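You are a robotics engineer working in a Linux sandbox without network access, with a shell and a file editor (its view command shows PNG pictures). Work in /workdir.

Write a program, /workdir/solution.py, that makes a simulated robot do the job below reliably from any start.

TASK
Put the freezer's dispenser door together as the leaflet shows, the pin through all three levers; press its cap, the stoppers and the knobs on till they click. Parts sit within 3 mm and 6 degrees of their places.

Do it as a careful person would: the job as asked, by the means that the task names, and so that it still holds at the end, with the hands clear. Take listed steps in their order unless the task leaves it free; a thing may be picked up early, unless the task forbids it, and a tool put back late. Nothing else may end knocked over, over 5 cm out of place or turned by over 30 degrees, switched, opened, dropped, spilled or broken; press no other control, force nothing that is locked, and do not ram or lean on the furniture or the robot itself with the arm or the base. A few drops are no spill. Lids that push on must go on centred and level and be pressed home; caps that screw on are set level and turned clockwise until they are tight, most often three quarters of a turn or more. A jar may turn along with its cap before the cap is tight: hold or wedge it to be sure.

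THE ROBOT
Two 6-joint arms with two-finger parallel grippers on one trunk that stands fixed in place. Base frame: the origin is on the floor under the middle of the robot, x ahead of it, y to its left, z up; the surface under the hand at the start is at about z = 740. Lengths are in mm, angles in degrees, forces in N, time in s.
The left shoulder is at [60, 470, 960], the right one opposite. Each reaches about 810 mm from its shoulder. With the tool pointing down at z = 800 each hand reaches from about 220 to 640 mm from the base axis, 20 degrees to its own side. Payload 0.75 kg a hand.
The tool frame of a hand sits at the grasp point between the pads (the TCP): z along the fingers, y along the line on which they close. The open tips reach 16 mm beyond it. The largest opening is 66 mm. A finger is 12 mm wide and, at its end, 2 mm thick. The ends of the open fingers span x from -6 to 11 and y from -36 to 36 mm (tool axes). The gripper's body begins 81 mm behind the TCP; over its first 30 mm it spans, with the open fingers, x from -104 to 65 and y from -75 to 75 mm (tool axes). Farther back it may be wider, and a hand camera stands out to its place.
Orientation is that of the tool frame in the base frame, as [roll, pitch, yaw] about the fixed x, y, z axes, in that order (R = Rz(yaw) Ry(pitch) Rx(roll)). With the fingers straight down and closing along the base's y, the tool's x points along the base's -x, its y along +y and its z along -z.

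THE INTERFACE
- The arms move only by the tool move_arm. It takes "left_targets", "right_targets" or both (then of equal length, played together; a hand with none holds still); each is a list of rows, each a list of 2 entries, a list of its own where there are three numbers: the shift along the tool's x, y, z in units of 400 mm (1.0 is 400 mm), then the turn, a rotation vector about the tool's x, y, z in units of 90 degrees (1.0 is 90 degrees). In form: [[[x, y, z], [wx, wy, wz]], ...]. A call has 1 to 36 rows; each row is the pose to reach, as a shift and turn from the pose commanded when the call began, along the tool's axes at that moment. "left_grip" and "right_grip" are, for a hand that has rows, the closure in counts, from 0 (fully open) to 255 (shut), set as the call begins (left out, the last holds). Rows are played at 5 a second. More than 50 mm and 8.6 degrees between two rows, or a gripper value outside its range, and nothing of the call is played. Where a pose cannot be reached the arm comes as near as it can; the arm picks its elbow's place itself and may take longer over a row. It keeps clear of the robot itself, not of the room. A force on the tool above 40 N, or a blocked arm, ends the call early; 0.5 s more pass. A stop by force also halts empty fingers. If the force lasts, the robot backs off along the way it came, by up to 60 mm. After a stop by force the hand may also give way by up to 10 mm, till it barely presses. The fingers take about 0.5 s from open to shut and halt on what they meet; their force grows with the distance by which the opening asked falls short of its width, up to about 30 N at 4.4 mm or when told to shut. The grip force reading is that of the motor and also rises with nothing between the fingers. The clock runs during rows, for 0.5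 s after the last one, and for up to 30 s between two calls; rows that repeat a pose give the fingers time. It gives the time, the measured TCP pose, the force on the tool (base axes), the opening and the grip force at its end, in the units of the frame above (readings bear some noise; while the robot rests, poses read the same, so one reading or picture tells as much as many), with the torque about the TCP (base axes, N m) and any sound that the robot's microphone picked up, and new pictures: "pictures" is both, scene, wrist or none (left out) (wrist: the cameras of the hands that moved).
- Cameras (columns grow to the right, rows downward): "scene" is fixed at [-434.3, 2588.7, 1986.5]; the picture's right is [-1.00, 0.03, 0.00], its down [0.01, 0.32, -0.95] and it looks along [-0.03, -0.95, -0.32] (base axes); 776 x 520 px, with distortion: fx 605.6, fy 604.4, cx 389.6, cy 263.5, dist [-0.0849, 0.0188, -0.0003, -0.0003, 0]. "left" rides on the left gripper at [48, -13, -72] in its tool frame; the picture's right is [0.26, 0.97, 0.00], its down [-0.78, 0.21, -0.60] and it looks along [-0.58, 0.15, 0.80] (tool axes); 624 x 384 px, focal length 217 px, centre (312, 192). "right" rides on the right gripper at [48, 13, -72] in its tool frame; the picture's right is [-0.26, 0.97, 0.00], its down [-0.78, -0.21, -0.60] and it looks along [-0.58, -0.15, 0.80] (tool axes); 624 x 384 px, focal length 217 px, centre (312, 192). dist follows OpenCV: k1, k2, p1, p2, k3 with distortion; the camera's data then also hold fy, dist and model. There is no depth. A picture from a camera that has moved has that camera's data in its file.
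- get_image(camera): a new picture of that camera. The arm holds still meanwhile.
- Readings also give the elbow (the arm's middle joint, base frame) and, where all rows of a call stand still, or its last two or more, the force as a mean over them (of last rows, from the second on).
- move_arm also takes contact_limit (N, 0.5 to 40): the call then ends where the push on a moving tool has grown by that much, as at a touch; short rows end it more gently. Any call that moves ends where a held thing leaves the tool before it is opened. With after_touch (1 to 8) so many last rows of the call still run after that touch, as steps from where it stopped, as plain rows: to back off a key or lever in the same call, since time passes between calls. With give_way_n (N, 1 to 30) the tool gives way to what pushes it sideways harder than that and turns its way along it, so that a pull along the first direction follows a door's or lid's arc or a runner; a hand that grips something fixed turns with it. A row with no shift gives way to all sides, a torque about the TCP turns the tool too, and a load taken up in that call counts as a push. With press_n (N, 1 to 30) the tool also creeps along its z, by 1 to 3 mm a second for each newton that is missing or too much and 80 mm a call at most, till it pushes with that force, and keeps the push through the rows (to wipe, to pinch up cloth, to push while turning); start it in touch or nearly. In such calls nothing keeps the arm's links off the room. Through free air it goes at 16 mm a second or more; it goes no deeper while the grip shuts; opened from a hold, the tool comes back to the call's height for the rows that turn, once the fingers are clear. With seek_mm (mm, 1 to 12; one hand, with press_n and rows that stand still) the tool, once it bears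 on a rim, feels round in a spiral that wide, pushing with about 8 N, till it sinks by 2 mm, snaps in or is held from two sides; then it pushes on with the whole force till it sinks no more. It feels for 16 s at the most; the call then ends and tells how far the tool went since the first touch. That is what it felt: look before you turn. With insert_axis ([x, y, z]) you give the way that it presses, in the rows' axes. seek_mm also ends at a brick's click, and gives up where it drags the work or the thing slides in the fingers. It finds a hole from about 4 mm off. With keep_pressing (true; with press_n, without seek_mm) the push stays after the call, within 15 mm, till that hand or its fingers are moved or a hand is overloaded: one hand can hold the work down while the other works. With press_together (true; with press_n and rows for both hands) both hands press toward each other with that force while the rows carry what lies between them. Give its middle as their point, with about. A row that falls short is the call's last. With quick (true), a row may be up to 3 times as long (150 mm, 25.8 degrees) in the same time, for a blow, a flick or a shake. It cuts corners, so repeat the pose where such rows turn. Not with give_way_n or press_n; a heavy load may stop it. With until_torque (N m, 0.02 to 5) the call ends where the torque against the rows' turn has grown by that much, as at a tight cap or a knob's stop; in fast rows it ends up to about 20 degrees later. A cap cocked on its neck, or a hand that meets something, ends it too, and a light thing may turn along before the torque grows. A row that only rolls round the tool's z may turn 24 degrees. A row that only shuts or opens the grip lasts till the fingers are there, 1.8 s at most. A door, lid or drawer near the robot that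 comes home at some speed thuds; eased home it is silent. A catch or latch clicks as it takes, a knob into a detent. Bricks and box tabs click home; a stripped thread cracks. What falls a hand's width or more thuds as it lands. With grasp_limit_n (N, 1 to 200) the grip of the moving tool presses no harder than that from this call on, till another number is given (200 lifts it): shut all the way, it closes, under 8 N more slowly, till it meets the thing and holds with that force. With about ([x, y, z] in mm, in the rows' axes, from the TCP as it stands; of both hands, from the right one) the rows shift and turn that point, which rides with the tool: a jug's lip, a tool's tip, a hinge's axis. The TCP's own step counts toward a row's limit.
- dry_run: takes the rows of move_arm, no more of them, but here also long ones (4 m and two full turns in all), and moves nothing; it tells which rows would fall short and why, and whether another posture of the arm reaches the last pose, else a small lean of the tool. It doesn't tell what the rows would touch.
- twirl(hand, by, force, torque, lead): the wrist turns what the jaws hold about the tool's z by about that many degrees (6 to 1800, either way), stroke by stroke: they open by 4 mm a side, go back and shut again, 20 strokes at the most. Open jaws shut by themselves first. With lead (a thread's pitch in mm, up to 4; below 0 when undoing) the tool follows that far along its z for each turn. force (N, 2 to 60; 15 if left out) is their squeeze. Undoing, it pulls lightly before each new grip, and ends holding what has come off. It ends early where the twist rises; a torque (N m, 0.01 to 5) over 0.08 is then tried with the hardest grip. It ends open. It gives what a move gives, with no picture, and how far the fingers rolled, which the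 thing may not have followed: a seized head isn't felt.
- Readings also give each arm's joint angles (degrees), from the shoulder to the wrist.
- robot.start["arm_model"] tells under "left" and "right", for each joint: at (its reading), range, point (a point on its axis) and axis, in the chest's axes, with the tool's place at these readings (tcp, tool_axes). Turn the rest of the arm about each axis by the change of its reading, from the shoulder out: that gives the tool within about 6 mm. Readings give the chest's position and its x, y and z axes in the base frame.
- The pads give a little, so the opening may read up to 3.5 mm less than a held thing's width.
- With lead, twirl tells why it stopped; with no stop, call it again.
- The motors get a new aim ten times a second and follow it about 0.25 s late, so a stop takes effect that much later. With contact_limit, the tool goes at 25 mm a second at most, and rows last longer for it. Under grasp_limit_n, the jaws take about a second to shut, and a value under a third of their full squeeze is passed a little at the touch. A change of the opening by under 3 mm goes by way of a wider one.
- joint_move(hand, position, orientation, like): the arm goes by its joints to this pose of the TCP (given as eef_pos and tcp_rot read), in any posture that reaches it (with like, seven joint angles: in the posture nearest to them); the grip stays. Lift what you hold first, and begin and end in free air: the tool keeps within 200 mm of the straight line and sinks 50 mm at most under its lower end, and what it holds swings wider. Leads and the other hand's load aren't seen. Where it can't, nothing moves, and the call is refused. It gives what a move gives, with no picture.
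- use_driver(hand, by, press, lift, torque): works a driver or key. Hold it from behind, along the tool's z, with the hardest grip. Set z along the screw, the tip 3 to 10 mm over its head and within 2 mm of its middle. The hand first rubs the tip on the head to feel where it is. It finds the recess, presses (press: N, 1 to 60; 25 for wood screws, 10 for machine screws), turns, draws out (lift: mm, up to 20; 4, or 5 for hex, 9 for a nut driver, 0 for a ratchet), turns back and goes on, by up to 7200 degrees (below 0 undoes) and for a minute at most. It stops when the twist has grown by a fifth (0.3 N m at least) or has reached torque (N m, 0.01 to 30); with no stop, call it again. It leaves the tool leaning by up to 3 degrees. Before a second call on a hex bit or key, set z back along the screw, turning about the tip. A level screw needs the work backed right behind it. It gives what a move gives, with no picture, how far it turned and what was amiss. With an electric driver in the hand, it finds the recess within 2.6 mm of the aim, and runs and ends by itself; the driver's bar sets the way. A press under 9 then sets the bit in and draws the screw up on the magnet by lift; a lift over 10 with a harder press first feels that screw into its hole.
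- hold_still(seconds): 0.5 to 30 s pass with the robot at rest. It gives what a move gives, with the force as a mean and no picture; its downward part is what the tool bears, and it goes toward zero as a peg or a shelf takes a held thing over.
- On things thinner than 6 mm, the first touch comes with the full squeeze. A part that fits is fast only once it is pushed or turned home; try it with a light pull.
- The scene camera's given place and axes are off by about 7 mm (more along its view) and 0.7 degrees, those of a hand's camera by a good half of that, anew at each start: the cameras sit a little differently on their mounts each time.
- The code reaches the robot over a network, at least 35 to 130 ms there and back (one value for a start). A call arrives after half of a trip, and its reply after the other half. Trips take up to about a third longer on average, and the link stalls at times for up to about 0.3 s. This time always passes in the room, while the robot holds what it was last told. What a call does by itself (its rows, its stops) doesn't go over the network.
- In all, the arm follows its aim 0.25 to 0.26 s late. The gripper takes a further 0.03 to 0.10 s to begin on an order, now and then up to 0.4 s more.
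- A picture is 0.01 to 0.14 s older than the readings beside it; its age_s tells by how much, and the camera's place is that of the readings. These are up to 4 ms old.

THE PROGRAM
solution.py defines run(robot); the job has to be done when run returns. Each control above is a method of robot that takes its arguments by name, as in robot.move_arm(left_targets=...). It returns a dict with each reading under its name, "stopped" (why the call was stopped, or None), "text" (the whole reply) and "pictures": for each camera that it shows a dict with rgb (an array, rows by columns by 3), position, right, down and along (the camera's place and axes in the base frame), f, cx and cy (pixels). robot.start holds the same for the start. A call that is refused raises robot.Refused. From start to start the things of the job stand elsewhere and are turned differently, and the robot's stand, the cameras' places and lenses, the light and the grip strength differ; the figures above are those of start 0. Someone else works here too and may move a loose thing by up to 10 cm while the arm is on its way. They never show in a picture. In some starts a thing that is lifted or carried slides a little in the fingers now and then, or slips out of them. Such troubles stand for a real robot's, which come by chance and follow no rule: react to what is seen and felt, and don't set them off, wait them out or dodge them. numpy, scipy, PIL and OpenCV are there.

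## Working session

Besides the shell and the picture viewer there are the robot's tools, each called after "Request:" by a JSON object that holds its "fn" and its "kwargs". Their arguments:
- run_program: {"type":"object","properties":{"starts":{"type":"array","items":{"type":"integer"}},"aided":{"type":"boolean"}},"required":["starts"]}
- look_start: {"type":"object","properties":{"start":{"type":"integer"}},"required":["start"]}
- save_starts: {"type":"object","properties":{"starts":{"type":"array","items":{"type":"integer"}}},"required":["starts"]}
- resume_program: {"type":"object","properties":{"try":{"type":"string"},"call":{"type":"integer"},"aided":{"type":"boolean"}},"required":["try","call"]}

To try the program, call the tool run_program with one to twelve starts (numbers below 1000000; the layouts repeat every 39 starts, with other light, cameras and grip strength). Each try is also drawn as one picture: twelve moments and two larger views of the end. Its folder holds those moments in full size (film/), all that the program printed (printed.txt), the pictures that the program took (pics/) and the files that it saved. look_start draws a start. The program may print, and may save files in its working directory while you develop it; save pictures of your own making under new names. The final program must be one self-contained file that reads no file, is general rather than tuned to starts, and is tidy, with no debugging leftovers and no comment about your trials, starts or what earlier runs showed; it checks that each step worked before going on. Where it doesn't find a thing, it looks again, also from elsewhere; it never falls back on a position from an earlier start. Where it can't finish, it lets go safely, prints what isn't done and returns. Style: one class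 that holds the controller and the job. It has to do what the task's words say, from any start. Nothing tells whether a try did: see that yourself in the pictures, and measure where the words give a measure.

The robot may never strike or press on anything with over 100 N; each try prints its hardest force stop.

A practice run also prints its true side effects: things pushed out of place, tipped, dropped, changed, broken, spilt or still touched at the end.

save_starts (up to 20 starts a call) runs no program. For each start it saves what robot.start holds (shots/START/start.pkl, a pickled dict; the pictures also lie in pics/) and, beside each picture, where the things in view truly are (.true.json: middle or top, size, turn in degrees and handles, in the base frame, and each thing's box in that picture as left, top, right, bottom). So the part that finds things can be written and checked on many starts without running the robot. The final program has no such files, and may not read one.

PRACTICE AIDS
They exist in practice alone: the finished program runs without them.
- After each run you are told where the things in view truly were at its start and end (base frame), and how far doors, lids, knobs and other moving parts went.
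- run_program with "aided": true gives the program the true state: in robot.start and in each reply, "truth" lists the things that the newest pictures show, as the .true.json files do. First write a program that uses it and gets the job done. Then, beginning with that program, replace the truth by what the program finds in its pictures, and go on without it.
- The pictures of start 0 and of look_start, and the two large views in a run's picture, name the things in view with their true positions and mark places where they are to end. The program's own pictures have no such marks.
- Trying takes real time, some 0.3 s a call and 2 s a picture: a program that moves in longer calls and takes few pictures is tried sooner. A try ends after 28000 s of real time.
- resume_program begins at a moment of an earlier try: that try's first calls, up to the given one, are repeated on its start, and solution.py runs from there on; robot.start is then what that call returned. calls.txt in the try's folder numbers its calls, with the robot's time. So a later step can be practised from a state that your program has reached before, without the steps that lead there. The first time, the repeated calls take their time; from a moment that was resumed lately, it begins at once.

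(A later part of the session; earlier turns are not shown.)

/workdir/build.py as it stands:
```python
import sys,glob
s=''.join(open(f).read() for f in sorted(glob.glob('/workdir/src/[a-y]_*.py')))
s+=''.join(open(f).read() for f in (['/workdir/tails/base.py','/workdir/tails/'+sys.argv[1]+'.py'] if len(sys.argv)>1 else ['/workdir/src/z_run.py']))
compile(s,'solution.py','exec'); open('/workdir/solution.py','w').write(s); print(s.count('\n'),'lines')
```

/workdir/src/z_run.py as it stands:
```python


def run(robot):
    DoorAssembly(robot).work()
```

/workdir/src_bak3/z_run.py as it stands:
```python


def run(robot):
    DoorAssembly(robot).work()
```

```bash
cd /workdir && cat src/f_find.py && cat dev.py fake.py && python build.py full && ls
```

```text
    # ------------------------------------------------------------ finding things

    def survey(self, stations):
        """Pictures of the table; a station is a distance from the shoulder, a turn inward and a tilt."""
        for arm in self.arms:
            self.park(self.other(arm))
            self.set_opening(arm, WIDE)
            for reach, turn, tilt in stations:
                heading = -SIDE[arm.hand] * turn
                for rise in (30, 70, 110):
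                    T = leaning(shoulder(arm.hand) + apply(spin(Z * heading), (reach, 0, rise)), heading, tilt)
                    if self.strain(arm, T) < np.inf and self.gap(arm, T, WIDE) >= 25 and self.travel(arm, T):
                        self.views.append(self.look(arm))
                        break

    def develop(self):
        """Brings the views' camera poses up to date and names their colours."""
        for arm in self.arms:
            arm.slack = np.eye(4)
            views = [view for view in self.views if view.arm is arm]
            for view in views:
                view.camera = self.tool(arm, view.q) @ arm.mount
            label_views(views)

    def find_door(self):
        """Finds the black door with bare table round it, and calibrates both arms roughly on it."""
        self.develop()
        black, bare = votes(self.views, GRID + Z * 70) @ liking("black"), votes(self.views, GRID)[..., 0]
        cells, yaws = 2 * np.argwhere(black[::2, ::2] > 0.4), [spin(Z * yaw) for yaw in range(-45, 46, 5)]
        around = patch((-100, -160), (-76, 160), (72, -160), (96, 160), (-76, -186), (72, -162), (-76, 162), (72, 186))
        scores = pattern(black, cells, yaws, patch((-44, -96), (32, 96))) + pattern(bare, cells, yaws, around)
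        if scores.max(initial=0) < 1:
            return False
        yaw, cell = np.unravel_index(scores.argmax(), scores.shape)
        self.door_guess = on_table(cells[cell], pose(Z * (DOOR_TOP - TABLE)) @ yaws[yaw])
        self.door, self.sightings = new_thing(DOOR, self.door_guess), []
        self.things, self.errors, self.covariance = [self.door], np.zeros(len(DOUBT)), np.diag(DOUBT**2)
        for view in sorted(self.views, key=lambda view: -visible(view, DOOR, self.door.pose).weight.sum()):
            self.sight_door(view)
        return len(self.sightings) >= 2

    def find_leaflet(self, shares):
        """Finds the leaflet by its long white lower edge with bare table before it."""
        bare, white = shares[..., 0], shares @ liking("white")
        cells, yaws = np.argwhere((white > 0.3) & grown(bare > 0.5, 8)), [spin(Z * yaw) for yaw in range(-45, 46)]
        before = patch((-22, -210), (-6, 210), (-6, -238), (18, -214), (-6, 214), (18, 238))
        scores = pattern(white, cells, yaws, patch((2, -204), (18, 204))) + pattern(bare, cells, yaws, before)
        self.note('leaflet', scores.max(initial=0))
        if scores.max(initial=0) > 1.1:
            yaw, cell = np.unravel_index(scores.argmax(), scores.shape)
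            foot = on_table(cells[cell], yaws[yaw])
            self.things += [new_thing(LEAFLET, foot @ spin(Y * 27)), new_thing(LEAFLET_FOOT, foot)]

    def find_furniture(self):
        """Finds the table's top, its free spots, the leaflet and other large things, which count as tall; gives
        the cells that smaller things stand on."""
        self.develop()
        self.things = [thing for thing in self.things if thing is self.door or thing.seat is not None]
        shares = votes(self.views, GRID, self.things)
        top = shrunk(covered([block_over(blobs(shrunk(shares[..., 0] > 0.5, 8))[0], 99)], 0), 4)
        self.find_leaflet(shares * top[..., None])
        shares = votes(self.views, GRID, self.things)
        taken = top & (shares[..., 1:].sum(2) > 3 * shares[..., 0] + 0.1) & ~covered(self.things, 8)
        self.things += [block_over(cells, 330) for cells in blobs(grown(shrunk(taken, 32), 32))]
        self.spots = GRID[::6, ::6][(shrunk(top, 40) & shrunk(shares[..., 0] > 0.3, 16))[::6, ::6]] - Z * CELL
        self.dbg = shares[..., 0], taken, top
        return taken & ~covered(self.things, 8)

    def find_things(self):
        """Lists the things on the table anew: the known shapes one by one, where colours and edges show them, and
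        a plain block for anything else."""
        taken = self.find_furniture()
        near, cells = grown(taken, 12), np.argwhere(grown(taken, 4))
        points = GRID[near][:, None] + np.outer(range(23), Z * CELL)
        shares = votes(self.views, points, self.things)
        wanted = [(shape, [np.eye(4)], None, "white") for shape in (HOLDER, CRADLE)]
        wanted += [(task.kind.shape, task.kind.rests, task.kind, task.colour) for task in self.steps if not task.part]
        wanted.sort(key=lambda entry: entry[2] is LEVER)
        volume = np.zeros((*taken.shape, 23), np.float32)
        for shape, rests, kind, colour in wanted:
            T = self.cradled_pin() if kind is PIN else None
            if T is None:
                volume[near] = shares @ liking(colour)
                poses = all_round(rests, len(kind.turns) if kind else 1, 10)
                inside, around = (pattern(volume, cells, poses, layer(shape, *span)) for span in ((-99, -1.2), (5, 9)))
                T = self.best_match(shape, poses, cells, inside - around / 2 - 0.08 * (poses[:, 2, 2:3] < 0.9))
            if T is not None:
                self.things.append(new_thing(shape, T, kind, colour))
                inside = clearance(shape, apply(inv(T), points.reshape(-1, 3))) < 2
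                shares[inside.reshape(points.shape[:2])] = np.eye(len(TINTS))[0]
        volume[near] = shares[..., 0] < 0.25
        for rest in blobs(grown(shrunk(taken & ~covered(self.things, 12), 8), 8)):
            self.things.append(block_over(rest, CELL * (2 + volume[tuple(rest.T)].cumprod(1).sum(1).max())))
        self.dbg += (taken & ~covered(self.things, 10),)

    def match(self, shape, guess, spread):
        """How well the shape's edges show near the guess, in the views that have the most of it, and its pose there."""
        views = sorted(self.views, key=lambda view: -visible(view, shape, guess, self.things).weight.sum()
                       / norm((view.camera - guess)[:3, 3]))[:5]
        fit = locate(views, shape, guess, spread, self.things, 1)
        alone = [refine([view], shape, fit.pose, fit.pose, np.diag([1, 1, 1, 25, 25, 25]), self.things, (1.2, 0.9, 0.7, 0.7))
                 for view in views]
        score = sum(one.score * (one.seen + 5) for one in alone) / (fit.seen + 5) - 0.002 * fit.surprise
        self.note('   cand', NAMES[id(shape)], fit.pose[:3, 3], fit.pose[2, 2], fit.score - 0.002 * fit.surprise, score, fit.seen, fit.surprise)
        return score, fit.pose

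    def cradled_pin(self):
        """The pin's pose if it lies on the cradle."""
        matches = [self.match(PIN.shape, thing.pose @ spin(Z * yaw) @ CRADLED, (1.5, 1.5, 6, 0.7, 0.7, 0.01))
                   for thing in self.things if thing.shape is CRADLE for yaw in (90, -90)]
        return max([(FOUND - 0.04, None)] + matches, key=lambda match: match[0])[1]

    def best_match(self, shape, poses, cells, scores):
        """Of the poses with the best scores, the one whose edges show best; None if none of them shows."""
        best, floor = (FOUND, None), max(0.2, scores.max(initial=0) - 0.35)
        for _ in range(30):
            if scores.max(initial=0) <= floor:
                break
            k, cell = np.unravel_index(scores.argmax(), scores.shape)
            guess, distances = on_table(cells[cell], poses[k]), norm(cells - cells[cell]) * CELL
            match = self.match(shape, guess, spread_about(inv(poses[k]), (4, 4, 0.7, 0.3, 0.3, 10)))
            best = max(best, match, key=lambda match: match[0])
            alike = np.einsum("nij,ij->n", poses[:, :3, :3], poses[k, :3, :3]) > 2.8
            scores[np.ix_(alike, distances < 20)] = -1
            if match[0] > FOUND + 0.1:
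                scores[:, distances > (-1 if guess[2, 2] > 0.9 else 30)] = -1
        self.note(' BEST', NAMES[id(shape)], best[0])
        return best[1]

    def look_over_table(self):
        """Finds the loose things anew; where one is missing, it looks from more places."""
        if not self.views:
            self.survey(SURVEY)
        self.find_things()
        if sum(bool(thing.kind) for thing in self.things) < len(self.steps):
            self.survey(SECOND_SURVEY)
            self.find_things()
        self.views = []

    def study_door(self, arm):
        """Calibrates the arm on the door, seen in several postures."""
        self.park(self.other(arm))
        seen = 0
        for turn, tilt in ((0, 25), (45, 40), (-45, 40), (0, 56), (30, 8), (-30, 16), (60, 56), (-60, 56)):
            if self.face(arm, apply(self.door.pose, (-15, 0, -10)), 190, turn, tilt):
                self.views.append(self.look(arm))
                seen += self.sight_door(self.views[-1])
            if seen == 5:
                break
        return seen >= 3
import pickle,glob,sys,time
from scipy.optimize import least_squares
_s=''.join(open(_f).read() for _f in sorted(glob.glob('/workdir/src/[a-y]_*.py'))); open('/tmp/all_src.py','w').write(_s); exec(compile(_s,'/tmp/all_src.py','exec'))
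np.set_printoptions(suppress=True,linewidth=200,precision=2)
def read_pose(r,h):
    T=pose(r[h+'_eef_pos']); T[:3,:3]=Rotation.from_euler('xyz',r[h+'_tcp_rot'],degrees=True).as_matrix(); return T
def given(pic):
    T=pose(pic['position']); T[:3,:3]=Rotation.from_matrix(np.array([pic['right'],pic['down'],pic['along']]).T).as_matrix(); return T
def draw(view,items,sc=2,box=None,mask=False,gamma=.7):
    im=cv2.resize(np.clip(getattr(view,'rgb',view.image),0,255).astype(np.uint8)[:,:,::-1],None,fx=sc,fy=sc,interpolation=cv2.INTER_CUBIC)
    im=(255*(im/255.)**gamma).astype(np.uint8)
    for k,(sh,T) in enumerate(items):
        e=visible(view,sh,T,[new_thing(*o) for j,o in enumerate(items) if j!=k])
        for p in e.pixel: cv2.circle(im,tuple(((p+.5)*sc*16-8).astype(int)),10,[(0,255,0),(0,0,255),(0,255,255),(255,0,255)][k%4],-1,cv2.LINE_AA,4)
    if mask: cv2.drawContours(im,cv2.findContours(cv2.resize(view.mask.astype(np.uint8),im.shape[1::-1],interpolation=0),cv2.RETR_LIST,1)[0],-1,(255,0,255),1)
    im=cv2.rotate(im,cv2.ROTATE_180)
    return im if box is None else im[int(box[1]*sc):int(box[3]*sc),int(box[0]*sc):int(box[2]*sc)]
def tile(ims,cols,name='/workdir/m.png'):
    H=max(i.shape[0] for i in ims); W=max(i.shape[1] for i in ims)
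    ims=[np.pad(i,((0,H-i.shape[0]),(0,W-i.shape[1]),(0,0))) for i in ims]
    while len(ims)%cols: ims.append(ims[0]*0)
    cv2.imwrite(name,np.vstack([np.hstack(ims[i:i+cols]) for i in range(0,len(ims),cols)]))
def label(im,t):
    im=im.copy(); cv2.putText(im,t,(4,14),0,.5,(0,0,0),3); cv2.putText(im,t,(4,14),0,.5,(0,255,255),1); return im
def bundle(build,P,free,views,Ts,sigs=(1.5,1,.7,.7),prior=(.01,)*6,psig=3.,eps=.05,groups=None):
    """shape parameters + one pose per group of views; build(P,view)"""
    P=dict(P); Ts=[T.copy() for T in Ts]; P0=dict(P); T0=[T.copy() for T in Ts]; m=len(free); N=m+6*len(Ts); groups=groups or list(range(len(views)))
    for sig in sigs:
        for it in range(2):
            H=np.zeros((N,N)); g=np.zeros(N); stat=[]; cache={}
            for j,v in zip(groups,views):
                key=getattr(v,'key',0)
                if key not in cache: cache[key]=build(P,key),[build({**P,k:P[k]+eps},key) for k in free]
                sh,alt=cache[key]; T=Ts[j]; e=visible(v,sh,T)
                if len(e.index)<5: continue
                miss,w=match_edges(v,e,sig); sure=w; w=w*e.weight; S=inv(v.camera)@T; eye=inv(S)[:3,3]; J=np.zeros((len(miss),N))
                for k,a in enumerate(alt):
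                    if len(a.edges)==len(sh.edges): J[:,k]=np.clip(((project(v,apply(S,outline(a,eye)[0][e.index]))-e.pixel)*e.normal).sum(1)/eps,-10,10)
                J[:,m+6*j:m+6*j+6]=np.einsum('ni,nij->nj',e.normal,e.motion)
                H+=J.T@(J*w[:,None]); g+=J.T@(w*miss); stat.append((len(w),w.sum()/e.weight.sum(),np.sqrt((w*miss**2).sum()/w.sum())))
            pw=np.r_[np.full(m,1/psig**2),np.tile(prior,len(Ts))]
            x0=np.r_[[P0[k]-P[k] for k in free],np.concatenate([offset(inv(T)@t0) for T,t0 in zip(Ts,T0)])]
            d=np.linalg.solve(H+np.diag(pw),g+pw*x0)
            for k,x in zip(free,d): P[k]+=x
            Ts=[T@step(d[m+6*j:][:6]) for j,T in enumerate(Ts)]
    return P,Ts,np.array(stat)
def load_views(run,recal=True):
    L=pickle.load(open(run+'/log.pkl','rb')); V=[]
    for p in L['pics']:
        k=12*HANDS.index(p['hand']); e=L['errors']
        v=new_view(p,forward(p['hand'],p['q']+e[k:k+6])@step(e[k+6:k+12])@p['mount'] if recal else p['camera'],finger_hulls(p['mount'],p['opening'])); v.rgb=p['rgb']; v.n=p['n']; v.hand=p['hand']; v.truth=p['truth']; V.append(v)
    return L,V
def ortho(v,z=740,box=(100,1000,-800,700),res=2):
    x,y=np.meshgrid(np.arange(box[1],box[0],-res),np.arange(box[3],box[2],-res),indexing='ij'); P=apply(inv(v.camera),np.stack([x,y,0*x+z],-1)); px=project(v,P)
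    return sample(v,px)*uncovered(v,P.reshape(-1,3)).reshape(x.shape)[...,None]
# offline control-flow test with an ideal kinematic robot
from dev import *
exec(open('tails/base.py').read())
A=pickle.load(open('allp.pkl','rb')); LAG*=0; LAG_DOUBT*=0
class Fake:
    Refused=KeyError
    def __init__(s,S): s.start=S; s.T={h:read_pose(S,h) for h in HANDS}; s.w={h:66. for h in HANDS}; s.t=0; s.worst=(99,)
    def reply(s,**k):
        r=dict(stopped=None,text='',time=s.t,**k)
        for h in HANDS: r.update({h+'_eef_pos':s.T[h][:3,3],h+'_tcp_rot':Rotation.from_matrix(s.T[h][:3,:3]).as_euler('xyz',degrees=True),h+'_grip_width':s.w[h],h+'_ft_force':0,h+'_joint angles':0})
        return r
    def joint_move(s,**k): return s.reply()
    def move_arm(s,**k):
        for h in HANDS:
            if h+'_targets' in k:
                T0=s.T[h]; arm=s.job.arms[HANDS.index(h)]
                for r in k[h+'_targets']:
                    s.T[h]=T0@step((np.array(r)*[[400],[90]]).ravel()); s.t+=.2; m=joint_margin(inverse(h,s.T[h]))
                    if m<s.worst[0]: s.worst=(round(m,1),s.job.robot.n)
                s.t+=.6
            if h+'_grip' in k:
                w=66-k[h+'_grip']*66/255; pad=apply(s.T[h],PAD)[None]
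                near=[p for p in s.job.things if p.kind and p.seat is None and clearance(p.shape,apply(inv(p.pose),pad))[0]<7]
                s.w[h]=max(w,near[0].kind.width-1.3) if near and w<1 else w
        return s.reply()
class Off(Dev):
    def look(s,arm): s.robot.n+=1; s.pics.append(0); return Record(arm=arm)
    def sight_door(s,v): return True
    def measure(s,views,thing,guess,*spreads): return guess
    def look_over_table(s): pass
    def push(s,arm,goal,way,most,stride,rise=4): s.drive(arm,s.line(arm,goal,10)); return 0
    def face(s,*a):
        r=super().face(*a)
        if not r: s.note('NOFACE')
        return r
    def travel(s,arm,T):
        r=super().travel(arm,T)
        if not r and os.environ.get('DBG'):
            a,b=arm.q,s.posture(arm,T); print('   NOWAY',arm.hand,s.tool(arm)[:3,3]-s.door.pose[:3,3],T[:3,3]-s.door.pose[:3,3],a.round(),b.round(),'gaps %.1f %.1f'%(s.way_gap(arm,a),s.way_gap(arm,b)))
            for up in (10,24):
                c=[a,raised(a,up),raised(b,up),b]; print('     ',up,[round(min(s.way_gap(arm,q) for q in joint_line(arm.hand,x,y,14) or [x]),1) for x,y in zip(c,c[1:])])
        return r
import os
BY={v:k for k,v in NAMES.items()}; SH={id(x):x for x in (LEAFLET_FOOT,HOLDER,CRADLE,LEAFLET,DOOR)}; KI={NAMES[id(k.shape)]:k for k in (VALVE,STOPPER,LEVER,PIN,CAP,KNOB)}
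def setup_true(n):
    S=pickle.load(open('shots/%d/start.pkl'%n,'rb')); F=Fake(S); j=F.job=Off(F); T=A[n]; j.robot.truth=[list(T.values()) if isinstance(T,dict) else T]
    true_fixtures(j); c=j.door.pose[:3,3]
    try: true_leaflet(j)
    except IndexError: j.things.append(new_thing(LEAFLET,pose((c[0]+200,c[1],TABLE),Y*27)))
    true_parts(j); P=GRID[::6,::6].reshape(-1,3)-Z*CELL; j.spots=P[(P[:,0]>230)&(P[:,0]<c[0]+180)&(abs(P[:,1]-c[1])<480)]
    return F,j
def setup(st):
    if st[0]=='t': return setup_true(int(st[1:]))
    S=pickle.load(open('shots/%d/start.pkl'%(int(st.split('start')[-1])%39),'rb')); F=Fake(S); j=F.job=Off(F); M=pickle.load(open(glob.glob('maps/*%s.pkl'%st)[0],'rb'))
    j.things=[new_thing(KI[n].shape if n in KI else sh or SH[BY[n]],T,KI.get(n),c if n in KI else None) for n,sh,T,c in M['things']]; j.door=j.things[0]; j.spots=M['spots']
    for a,m in zip(j.arms,M['mounts']): a.mount=m
    return F,j
for st in sys.argv[1:] if __name__=='__main__' else ():
    F,j=setup(st)
    t0=time.time(); rep=[]
    for task in j.steps:
        n=len(j.notes)
        if not j.loose(task): task.part=new_thing(task.kind.shape,j.seat_of(task),task.kind,task.colour); task.part.seat=task.seat; j.things.append(task.part); rep.append('-'); continue
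        try: j.make_room(); j.do_step(task); bad=''
        except RuntimeError as e:
            bad='!'+str(e)[:22]+str((j.loose(task)[0].pose-j.door.pose)[:2,3].round()); p=(j.holder() and j.holder().held) or task.part or j.loose(task)[0]; task.part=p; p.seat=task.seat; p.pose=j.seat_of(task)
            for arm in j.arms: arm.held=None; arm.stays=False
        L=[l.split() for l in j.notes[n:]]; rep.append(task.name.split()[-1][0]+'>'.join(l[2][0]*(l[2]!=task.colour)+l[3][0].upper()+'%.0f'%float(l[4])+'(%s)'%l[l.index('gap')+1]*(float(l[l.index('gap')+1])<6) for l in L if l[1]=='PLAN')+'?'*sum(l[1]=='NOFACE' for l in L)+bad)
    print(st,*rep,'margin',*F.worst,'%.0fs'%(time.time()-t0),flush=True)
1935 lines
__pycache__
allp.pkl
ba0.pkl
ba0.py
blk.py
blk2.py
blk3.py
build.py
cal.pkl
cal2.pkl
cov.py
crop.py
cs.py
cv.py
dev.py
df.py
doorfit.pkl
doorfit.py
dp.pkl
dump.py
ed.py
ev.py
fake.py
ff.py
fingerfit.py
fp.pkl
fr.py
ft.py
fv.py
hf.py
hg.py
hg2.py
hg3.py
hold.py
hs.py
hs2.py
kin0.py
kin1.py
lag.py
lay.png
lay.py
lb.py
lib.py
m.png
m0.png
m1.png
m2.png
maps
mask_left.png
mask_right.png
mont.py
mv.py
p0.txt
p1.txt
partfit.py
pics
plan0.py
plan1.py
plot.py
pt.py
runs
shots
solution.py
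src
src_bak1
src_bak2
src_bak3
start0
sv.py
t.py
tab.py
tails
tb.py
v
vis.py
zc.py
```

```bash
cd /workdir && cat src/d_see.py
```

```text
# ---------------------------------------------------------------- pictures

def new_view(picture, camera, fingers=()):
    """A picture made ready for edge fitting, with the camera's pose and the hulls of the fingers, in its frame."""
    image = cv2.GaussianBlur(picture["rgb"].astype(np.float32), (0, 0), 0.7)
    view = Record(image=image, camera=camera, f=picture["f"], centre=np.array([picture["cx"], picture["cy"]]) - 0.5,
                  fingers=[ConvexHull(hull).equations for hull in fingers], field=None)
    mask = np.zeros(image.shape[:2], np.uint8)
    for hull in fingers:
        corners = project(view, np.maximum(hull, (-np.inf, -np.inf, 2)))
        cv2.fillConvexPoly(mask, cv2.convexHull(corners.round().astype(np.int32)), 1)
    view.mask = cv2.dilate(mask, np.ones((7, 7), np.uint8)) > 0
    return view


def project(view, points):
    """The pixels of points given in the camera's frame."""
    return points[..., :2] / np.maximum(points[..., 2:], 1e-3) * view.f + view.centre


def uncovered(view, points):
    """Which of the points, given in the camera's frame, are in the picture and not behind the fingers."""
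    column, row = project(view, points).clip(-1, 9999).round().astype(int).T
    height, width = view.mask.shape
    inside = (column > 2) & (column < width - 3) & (row > 2) & (row < height - 3) & (points[:, 2] > 15)
    masked = view.mask[row * inside, column * inside]
    close = np.flatnonzero(masked & (points[:, 2] < 100))
    masked[close] = False
    for planes in view.fingers:
        slopes = points[close] @ planes[:, :3].T + 1e-9
        crossings = -planes[:, 3] / slopes
        masked[close] |= np.where(slopes < 0, crossings, 0).max(1) < np.where(slopes > 0, crossings, 1).min(1).clip(max=1)
    return inside & ~masked


def sample(view, pixels):
    return cv2.remap(view.image, pixels.astype(np.float32), None, cv2.INTER_CUBIC, borderMode=cv2.BORDER_REPLICATE)


def behind(things, eye, points):
    """Which of the points are hidden from the eye by one of the things."""
    hidden, rays = np.zeros(len(points), bool), unit(points - eye)
    for thing in things:
        near = np.flatnonzero(norm(np.cross(rays, apply(thing.pose, thing.middle) - eye)) < norm(thing.half))
        if len(near):
            back = inv(thing.pose)
            hidden[near] |= hides(thing.shape, apply(back, eye), apply(back, points[near]), -0.5)
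    return hidden


def visible(view, shape, T, others=()):
    """The shape's edge samples that show in the view, with how their pixels move under a step() of the shape."""
    seen = inv(view.camera) @ T
    eye = inv(seen)[:3, 3]
    points, out, shows, dark = outline(shape, eye)
    local = apply(seen, points)
    index = np.flatnonzero(shows & uncovered(view, local))
    index = index[~hides(shape, eye, points[index], 0.35)]
    index = index[~behind(others, view.camera[:3, 3], apply(T, points[index]))]
    local, points = local[index], points[index]
    depth = local[:, 2, None, None]
    shift = view.f / depth * (seen[:2, :3] - local[:, :2, None] / depth * seen[2, :3])
    tangent = np.einsum("nij,nj->ni", shift, shape.edges[index, 3:6])
    normal = unit(tangent)[:, ::-1] * (1, -1)
    normal[np.einsum("ni,nij,nj->n", normal, shift, out[index]) < 0] *= -1
    return Record(index=index, pixel=project(view, local), normal=normal, dark=dark[index],
                  weight=shape.edges[index, 13] * np.minimum(1, norm(tangent)),
                  motion=np.concatenate([shift, np.radians(np.cross(points[:, None], shift))], axis=2))


def edge_strength(across, along, image):
    """Near 1 for a clear edge of the direction asked for, near 0 for none."""
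    contrast = np.maximum(norm(across) - 1.5 * norm(along) - 1, 0) / (0.5 * image.mean(-1) + 25)
    return contrast / (contrast + 0.12)


def match_edges(view, edges, sigma):
    """For each edge sample, how far along its normal the picture's edge lies and how sure that is."""
    reach = int(2.5 * sigma + 1)
    steps = np.arange(-reach - 0.5, reach + 0.6, 0.5)
    pixels = edges.pixel[:, None] + steps[:, None] * edges.normal[:, None]
    dx, dy = ((sample(view, pixels + way) - sample(view, pixels - way)) / 2 for way in np.eye(2))
    nx, ny = edges.normal.T[..., None, None]
    across = dx * nx + dy * ny
    strength = edge_strength(across, dy * nx - dx * ny, sample(view, pixels)) * (across.sum(2) * edges.dark[:, None] >= 0)
    size = norm(across)
    before, here, after = size[:, :-2], size[:, 1:-1], size[:, 2:]
    miss = steps[1:-1] + (0.25 * (before - after) / np.minimum(before - 2 * here + after, -1e-6)).clip(-0.5, 0.5)
    weight = strength[:, 1:-1] * (here >= before) * (here > after) * np.exp(-miss**2 / (2 * sigma**2))
    total = weight.sum(1)
    return (weight * miss).sum(1) / (total + 1e-9), total / (total + 0.25)


def refine(views, shape, T, guess, prior, others=(), sigmas=(2.5, 2, 1.5, 1.2, 1, 0.8, 0.7, 0.7)):
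    """Moves the pose T until the shape's edges lie on those of the views; prior is what is known about the guess."""
    for sigma in sigmas:
        information, pull, found, total = np.zeros((6, 6)), np.zeros(6), 0.0, 0.0
        for view in views:
            edges = visible(view, shape, T, others)
            if len(edges.index):
                miss, sure = match_edges(view, edges, sigma)
                rows = np.einsum("ni,nij->nj", edges.normal, edges.motion)
                weight = sure * edges.weight / 2
                information += rows.T @ (rows * weight[:, None])
                pull += rows.T @ (weight * miss)
                found, total = found + sure @ edges.weight, total + edges.weight.sum()
        T = T @ step(np.linalg.solve(information + prior, pull + prior @ offset(inv(T) @ guess)))
    moved = offset(inv(guess) @ T)
    return Record(pose=T, information=information, score=found / (total + 5), seen=total, surprise=moved @ prior @ moved)


def edge_field(view):
    """Blurred edge strength for sixteen directions of the step from dark to light, for rough searches."""
    if view.field is None:
        view.field = np.zeros((16, *view.mask.shape), np.uint8)
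        dy, dx = np.gradient(view.image, axis=(0, 1))
        for k, angle in enumerate(np.radians(np.arange(8) * 22.5)):
            cos, sin = float(np.cos(angle)), float(np.sin(angle))
            across = dx * cos + dy * sin
            strength, rising = 255 * edge_strength(across, dy * cos - dx * sin, view.image), across.sum(2) > 0
            for layer, sided in ((k, rising), (k + 8, ~rising)):
                view.field[layer] = cv2.GaussianBlur(cv2.dilate(strength * sided, np.ones((3, 3))), (0, 0), 1.5)
    return view.field


def locate(views, shape, guess, spread, others=(), tries=4):
    """The pose near the guess (spread: covariance, or six deviations) in which the shape best fits the views."""
    covariance = np.diag(np.square(spread, dtype=float)) if np.ndim(spread) == 1 else spread
    prior, root = np.linalg.inv(covariance), np.linalg.cholesky(covariance)
    random, starts = np.random.default_rng(0), []

    def merit(about, steps):
        total, weights = np.zeros(len(steps)), 1e-9
        for view in views:
            edges = visible(view, shape, about, others)
            some = slice(None, None, len(edges.index) // 160 + 1)
            field = edge_field(view)
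            column, row = (edges.pixel[some, :, None] + edges.motion[some] @ steps.T).round().astype(int).swapaxes(0, 1)
            at = row.clip(0, field.shape[1] - 1), column.clip(0, field.shape[2] - 1)
            way = np.round(bearing(edges.normal[some].T) / 22.5).astype(int)[:, None]
            values = np.maximum(field[(way % 16, *at)], field[((way + 8) % 16, *at)] * (edges.dark[some, None] == 0))
            total, weights = total + edges.weight[some] @ values / 255, weights + edges.weight[some].sum()
        return total / weights

    if tries:
        steps = 1.3 * random.standard_normal((4000, 6)) @ root.T
        for share in (0.4, 0.2, 0.1):
            best = steps[np.argsort(-merit(guess, steps))[:60]]
            steps = np.vstack([best, best.repeat(30, 0) + share * random.standard_normal((1800, 6)) @ root.T])
        steps = steps[np.argsort(-merit(guess, steps))]
        while len(steps) and len(starts) < tries:
            starts.append(guess @ step(steps[0]))
            steps = steps[norm(np.linalg.solve(root, (steps - steps[0]).T).T) > 1]
    fits = [refine(views, shape, T, guess, prior, others) for T in [guess] + starts]
    return max(fits, key=lambda fit: fit.score - 0.003 * fit.surprise)


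# ---------------------------------------------------------------- colours and the map of the table

TINTS = dict(table=(0, 0, 0), white=(0.2, -0.14, 0.3), steel=(0.15, -0.09, -0.3), black=(0.16, -0.1, -1.3),
             blue=(-0.3, 0.4, -0.45), green=(-0.38, -0.47, -0.35), red=(1.15, -0.22, -0.4), cream=(0.25, -0.31, 0.3),
             pink=(0.63, 0.03, 0), brown=(0.54, -0.28, -0.67))
AKIN = dict(white=dict(steel=0.5), steel=dict(white=0.8, black=0.8), black=dict(steel=0.5), red=dict(white=0.3))
CELL = 4
GRID = np.moveaxis(np.mgrid[100:1040:CELL, -880:880:CELL, TABLE + CELL:TABLE + 2 * CELL:CELL], 0, -1)[:, :, 0]


def tint(rgb):
    """Red over green, blue over green and brightness, as logarithms; TINTS gives them less those of the table."""
    return np.log(rgb + 8) @ np.array([(1, 0, 1 / 3), (-1, -1, 1 / 3), (0, 1, 1 / 3)], np.float32)


def pixels_of(view, points, others=()):
    """Which of the points show in the view, and their rows and columns."""
    local = apply(inv(view.camera), points)
    index = np.flatnonzero(uncovered(view, local) & (norm(local) < 750))
    index = index[~behind(others, view.camera[:3, 3], points[index])]
    return index, tuple(project(view, local[index]).round().astype(int).T[::-1])


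def label_views(views):
    """Names the colour of each pixel in one camera's views; the commonest one before the robot is the table's."""
    before = GRID[45:135:3, 120:-120:3].reshape(-1, 3)
    tints = np.vstack([tint(view.image[pixels_of(view, before)[1]]) for view in views])
    alike = norm(tints[::len(tints) // 200 + 1, None, :2] - tints[:, :2]) < 0.03
    table = np.median(tints[alike[alike.sum(1).argmax()]], 0)
    for view in views:
        tints = tint(view.image) - table
        view.labels = np.argmin([norm((tints - known) * (1, 1, 0.15)) for known in TINTS.values()], 0).astype(np.uint8)
        bare, light = (view.labels == 0).astype(np.float32), tints[..., 2]
        around = cv2.blur(light * bare, (41, 41)) / (cv2.blur(bare, (41, 41)) + 1e-6)
        view.labels[(bare > 0) & (light < around - 0.2)] = list(TINTS).index("steel")


def votes(views, points, others=()):
    """For each point, the share of the views that show each colour there; near views count more."""
    flat = points.reshape(-1, 3)
    tally = np.zeros((len(flat), len(TINTS)), np.float32)
    for view in views:
        index, pixels = pixels_of(view, flat, others)
        tally[index, view.labels[pixels]] += np.minimum(1.5, 300 / norm(flat[index] - view.camera[:3, 3]))**2
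    return (tally / (tally.sum(1, keepdims=True) + 0.1)).reshape(*points.shape[:-1], -1)


def liking(colour):
    """How much each colour of a pixel speaks for a thing of this colour being there."""
    return np.array([{"table": -1, colour: 1, **AKIN.get(colour, {})}.get(name, 0) for name in TINTS], np.float32)


def pattern(volume, cells, poses, points):
    """The mean of the volume's values over the points, for each of the poses shifted to each of the grid's cells."""
    volume = np.atleast_3d(volume)
    strides = np.array([volume.shape[1] * volume.shape[2], volume.shape[2], 1])
    shifts = [((apply(T, points) / CELL).round().astype(int) - (0, 0, 1)).clip((-999, -999, 0), (999, 999, strides[1] - 1))
              for T in poses]
    return np.array([volume.take((cells @ strides[:2])[:, None] + shift @ strides, mode="clip").mean(1) for shift in shifts])


def patch(*corners):
    """Points all over level rectangles, each given by two corners."""
    return np.array([(x, y, 0) for low, high in zip(corners[::2], corners[1::2])
                     for x in range(low[0], high[0] + 1, 8) for y in range(low[1], high[1] + 1, 12)])


def on_table(cell, T):
    """The pose T, which is given from the table's top, shifted to a cell of the grid."""
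    return pose((*GRID[tuple(cell)][:2], TABLE)) @ T


def grown(mask, radius):
    return cv2.dilate(np.uint8(mask), cv2.getStructuringElement(cv2.MORPH_ELLIPSE, (2 * radius // CELL + 1,) * 2)) > 0


def shrunk(mask, radius):
    return ~grown(~mask, radius)


def blobs(mask):
    """The cells of each connected part of the mask, the largest first."""
    count, labels = cv2.connectedComponents(mask.astype(np.uint8))
    return sorted((np.argwhere(labels == k) for k in range(1, count)), key=len, reverse=True)


def block_over(cells, height):
    """The smallest block that stands over these cells of the grid."""
    middle, size, angle = cv2.minAreaRect(GRID[tuple(cells.T)][:, :2].astype(np.float32))
    half = np.array(size) / 2 + CELL / 2
    return new_thing(block_shape((*-half, 0), (*half, height)), pose((*middle, TABLE), Z * angle))


def covered(things, margin):
    """Which cells of the grid lie within the margin of the things."""
    points, mask = GRID.reshape(-1, 3), np.zeros(GRID.shape[:2], bool)
    for thing in things:
        local = apply(inv(thing.pose), points)
        near = np.flatnonzero((np.abs(local - thing.middle) - thing.half).max(1) < margin)
        mask.flat[near] |= clearance(thing.shape, local[near]) < margin
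    return mask
```

```bash
cd /workdir && nproc && free -g | head -2 && ls maps runs | head -120 | tr '\n' ' ' && cat ed.py build.py && tail -2 runs/022*/printed.txt | head -60
```

```text
2
               total        used        free      shared  buff/cache   available
Mem:               3           0           2           0           0           3
maps: 016_start0.pkl 019_start40.pkl 019_start42.pkl 019_start43.pkl 019_start52.pkl 019_start62.pkl 019_start66.pkl 019_start72.pkl 019_start75.pkl 021_start15.pkl 021_start19.pkl 021_start26.pkl 021_start28.pkl 021_start34.pkl 021_start35.pkl 021_start5.pkl  runs: 002_start1 004_start0 005_start0 006_start0 007_start0 007_start6 008_start0 009_start0 010_start0 011_start0 011_start6 012_start0 012_start6 013_start13 014_start8 015_start1 015_start15 015_start26 015_start34 016_start0 017_start0 018_start0 019_start40 019_start42 019_start43 019_start45 019_start51 019_start52 019_start62 019_start64 019_start66 019_start71 019_start72 019_start75 020_start75 021_start15 021_start19 021_start26 021_start28 021_start34 021_start35 021_start5 022_start41 022_start46 022_start47 022_start48 022_start49 022_start50 023_start44 023_start54 023_start58 023_start65 023_start67 023_start89 def sub(f,a,b):
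    f='/workdir/'+(f if '/' in f or f.endswith('.py') else __import__('glob').glob('/workdir/src/'+f+'_*.py')[0][9:]); s=open(f).read(); assert s.count(a)==1,(f,a[:60],s.count(a)); open(f,'w').write(s.replace(a,b))
import sys,glob
s=''.join(open(f).read() for f in sorted(glob.glob('/workdir/src/[a-y]_*.py')))
s+=''.join(open(f).read() for f in (['/workdir/tails/base.py','/workdir/tails/'+sys.argv[1]+'.py'] if len(sys.argv)>1 else ['/workdir/src/z_run.py']))
compile(s,'solution.py','exec'); open('/workdir/solution.py','w').write(s); print(s.count('\n'),'lines')tail: option used in invalid context -- 2
```

```bash
cd /workdir && grep -h -E "PLAN|GRIP|RELAY" runs/023_*/notes.txt | cut -c1-200 | head -70
```

```text
[53] PLAN steel left 10.48 [646.  30.] tilt 44.79 lean 5.67 head -61.37 gap 11.39 [ 0.  0. 45.]
[56] PLAN steel left 10.88 [647.   29.9] tilt 44.67 lean 5.8 head -60.36 gap 11.0 [ 0.  0. 45.]
[63] GRIP 12.5 [-0.9  1.6  2.  -0.2 -0.5 -0.5] [6.8, -4.4, 3.5] [-34.7  70.6  27.5 -20.3  40.2  40.5]
[65] RELAY [ 341.5 -170.1  739.6] up 1.0
[53] PLAN pink right 22.22 [610.4 -10.8] tilt 51.63 lean 1.04 head 64.42 gap -0.74 [ -2.4 -22.4  39. ]
[70] GRIP 31.9 [ 11.3   8.9 -11.   -0.8   1.4   1.1] [-1.1, -8.5, 20.2] [ 30.3  68.   41.8  54.2  38.9 106.3]
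[105] PLAN pink right 22.81 [610.2 -11. ] tilt 54.76 lean -4.35 head 77.94 gap -0.96 [ -3.3 -31.6  31.8]
[150] PLAN pink right 24.2 [610.1 -11. ] tilt 49.52 lean 1.37 head 56.5 gap -0.84 [ -3.3 -31.6  31.8]
[165] GRIP 32.2 [  9.1   7.1 -10.6  -0.3   0.5  -0.5] [-2.9, -14.0, 12.3] [ 30.7  68.6  39.2  48.   40.9 110.4]
[53] PLAN steel left 9.52 [654.1  34.1] tilt 48.39 lean 6.22 head -81.16 gap 12.01 [-11.4   2.4  43.5]
[60] GRIP 11.1 [ 0.7 -1.7  0.5  0.3  0.1  0.1] [-3.5, 3.9, 2.5] [-41.7  66.7  38.5  29.   29.5 138.2]
[62] RELAY [423.3 383.8 739.6] up 1.0
[77] PLAN pink right 19.18 [655.1 -52.5] tilt 42.84 lean 14.05 head 35.87 gap 3.4 [10.6 -4.7 43.5]
[90] GRIP 23.8 [-1.   1.  -0.6  0.1  0.   0. ] [7.0, 6.7, 0.2] [31.2 70.  34.4 21.1 37.9 -9. ]
[92] RELAY [340. 176. 740.] up 1.0
[53] PLAN cream right 11.01 [ 627.7 -107.2] tilt 29.22 lean 28.85 head -8.69 gap 12.09 [ 26.1 -29.   22.5]
[60] GRIP 25.3 [ 1.1  2.  -2.2 -0.3 -0.  -0.1] [8.3, 4.5, -0.4] [26.7 64.5 41.  20.9 51.6 56.6]
[62] RELAY [ 532. -616.  740.] up 1.0
[72] PLAN red left 15.82 [597.7  26.8] tilt 55.43 lean 0.89 head -85.03 gap 5.81 [-3.3 31.6 31.8]
[76] PLAN red left 17.04 [598.2  24.2] tilt 55.18 lean 1.62 head -84.91 gap 4.64 [-3.3 31.6 31.8]
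[90] GRIP 25.2 [-23.2   5.3 -12.2  -1.1  -1.3   1.4] [-22.6, 12.5, 10.1] [-29.3  68.   39.1 -59.2  47.   89.9]
[125] PLAN red left 17.63 [597.6  26.7] tilt 55.01 lean 1.17 head -85.22 gap 5.82 [-2.4 22.4 39. ]
[129] PLAN red left 17.89 [598.6  24. ] tilt 49.22 lean 2.42 head -109.37 gap 3.88 [ 3.6 11.1 43.5]
[143] GRIP 25.6 [ 17.5  -4.9 -10.7   1.3   1.2   1.2] [-11.4, 7.0, 9.0] [ -30.2   67.9   37.8  -49.6   46.7 -104. ]
[177] PLAN red left 17.64 [597.3  26.8] tilt 56.09 lean 0.71 head -84.99 gap 5.77 [-3.3 31.6 31.8]
[181] PLAN red left 19.52 [599.1  22.2] tilt 56.44 lean 2.15 head -84.81 gap 4.02 [-3.3 31.6 31.8]
[183] PLAN red left 21.16 [599.8  19.5] tilt 50.96 lean 5.34 head -86.2 gap 2.6 [-3.3 31.6 31.8]
[201] GRIP 25.3 [-19.1   5.3 -10.5  -1.   -1.2   1.2] [-21.9, 11.8, 10.1] [-30.8  67.9  37.7 -52.1  45.6  87. ]
[53] PLAN red right 23.66 [640.6 -12.1] tilt 50.43 lean 12.28 head 44.98 gap -1.2 [  3.6 -11.1  43.5]
[57] PLAN red right 25.3 [643.  -10.7] tilt 51.0 lean 13.21 head 41.73 gap -2.75 [  3.6 -11.1  43.5]
[75] GRIP 26.7 [-11.2  -4.5  -4.    0.4  -1.9   0.3] [6.7, 2.7, 5.0] [ 34.7  69.9  37.   32.9  26.  -24.8]
[110] PLAN red right 23.43 [640.3 -14.4] tilt 68.64 lean 0.22 head 62.83 gap -1.72 [-15.9 -27.6  31.8]
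[113] PLAN red right 24.72 [643.  -10.6] tilt 52.93 lean -27.19 head 119.52 gap -0.74 [  7.  -21.4  39. ]
[117] PLAN red right 25.74 [639.2 -11.8] tilt 43.78 lean -13.75 head 129.39 gap -3.06 [-9.4 -6.8 43.5]
[134] GRIP 27.1 [15.4  6.2 -5.8  0.1  2.1  0.8] [13.2, 4.6, 13.4] [  37.5   68.6   36.5    4.9   29.  -166.6]
[169] PLAN red right 23.64 [640.1 -14.1] tilt 66.17 lean -2.26 head 65.46 gap -1.8 [-15.9 -27.6  31.8]
[172] PLAN red right 25.8 [643.  -10.2] tilt 57.41 lean -35.05 head 115.68 gap -1.17 [  7.  -21.4  39. ]
[53] PLAN green right 21.87 [555.1 -54.3] tilt 24.6 lean -24.06 head 153.18 gap 1.78 [ 15.1 -16.7  39. ]
[68] GRIP 31.0 [ 1.  -2.7 -4.4  0.2  0.1 -0.3] [2.9, 2.7, -1.9] [  33.2   69.6   31.1   24.9   67.3 -147.3]
[136] PLAN green right 22.74 [555.  -54.1] tilt 31.61 lean 12.66 head 77.5 gap -0.52 [10.6 -4.7 43.5]
[149] GRIP 28.1 [-7.7 -1.9 -7.9  0.3 -1.4  0.3] [0.2, -2.3, 18.1] [ 31.   68.3  34.8  33.7  62.9 -50.7]
[184] PLAN green right 21.04 [554.7 -54.4] tilt 33.96 lean 29.19 head 17.8 gap 2.85 [ 15.1 -16.7  39. ]
[192] GRIP 18.8 [-0.4  3.1 -5.3 -0.5 -0.2 -0.4] [5.7, 4.6, -1.6] [29.8 69.4 35.  36.1 64.  38.5]
[194] RELAY [ 508. -592.  740.] up 1.0
```

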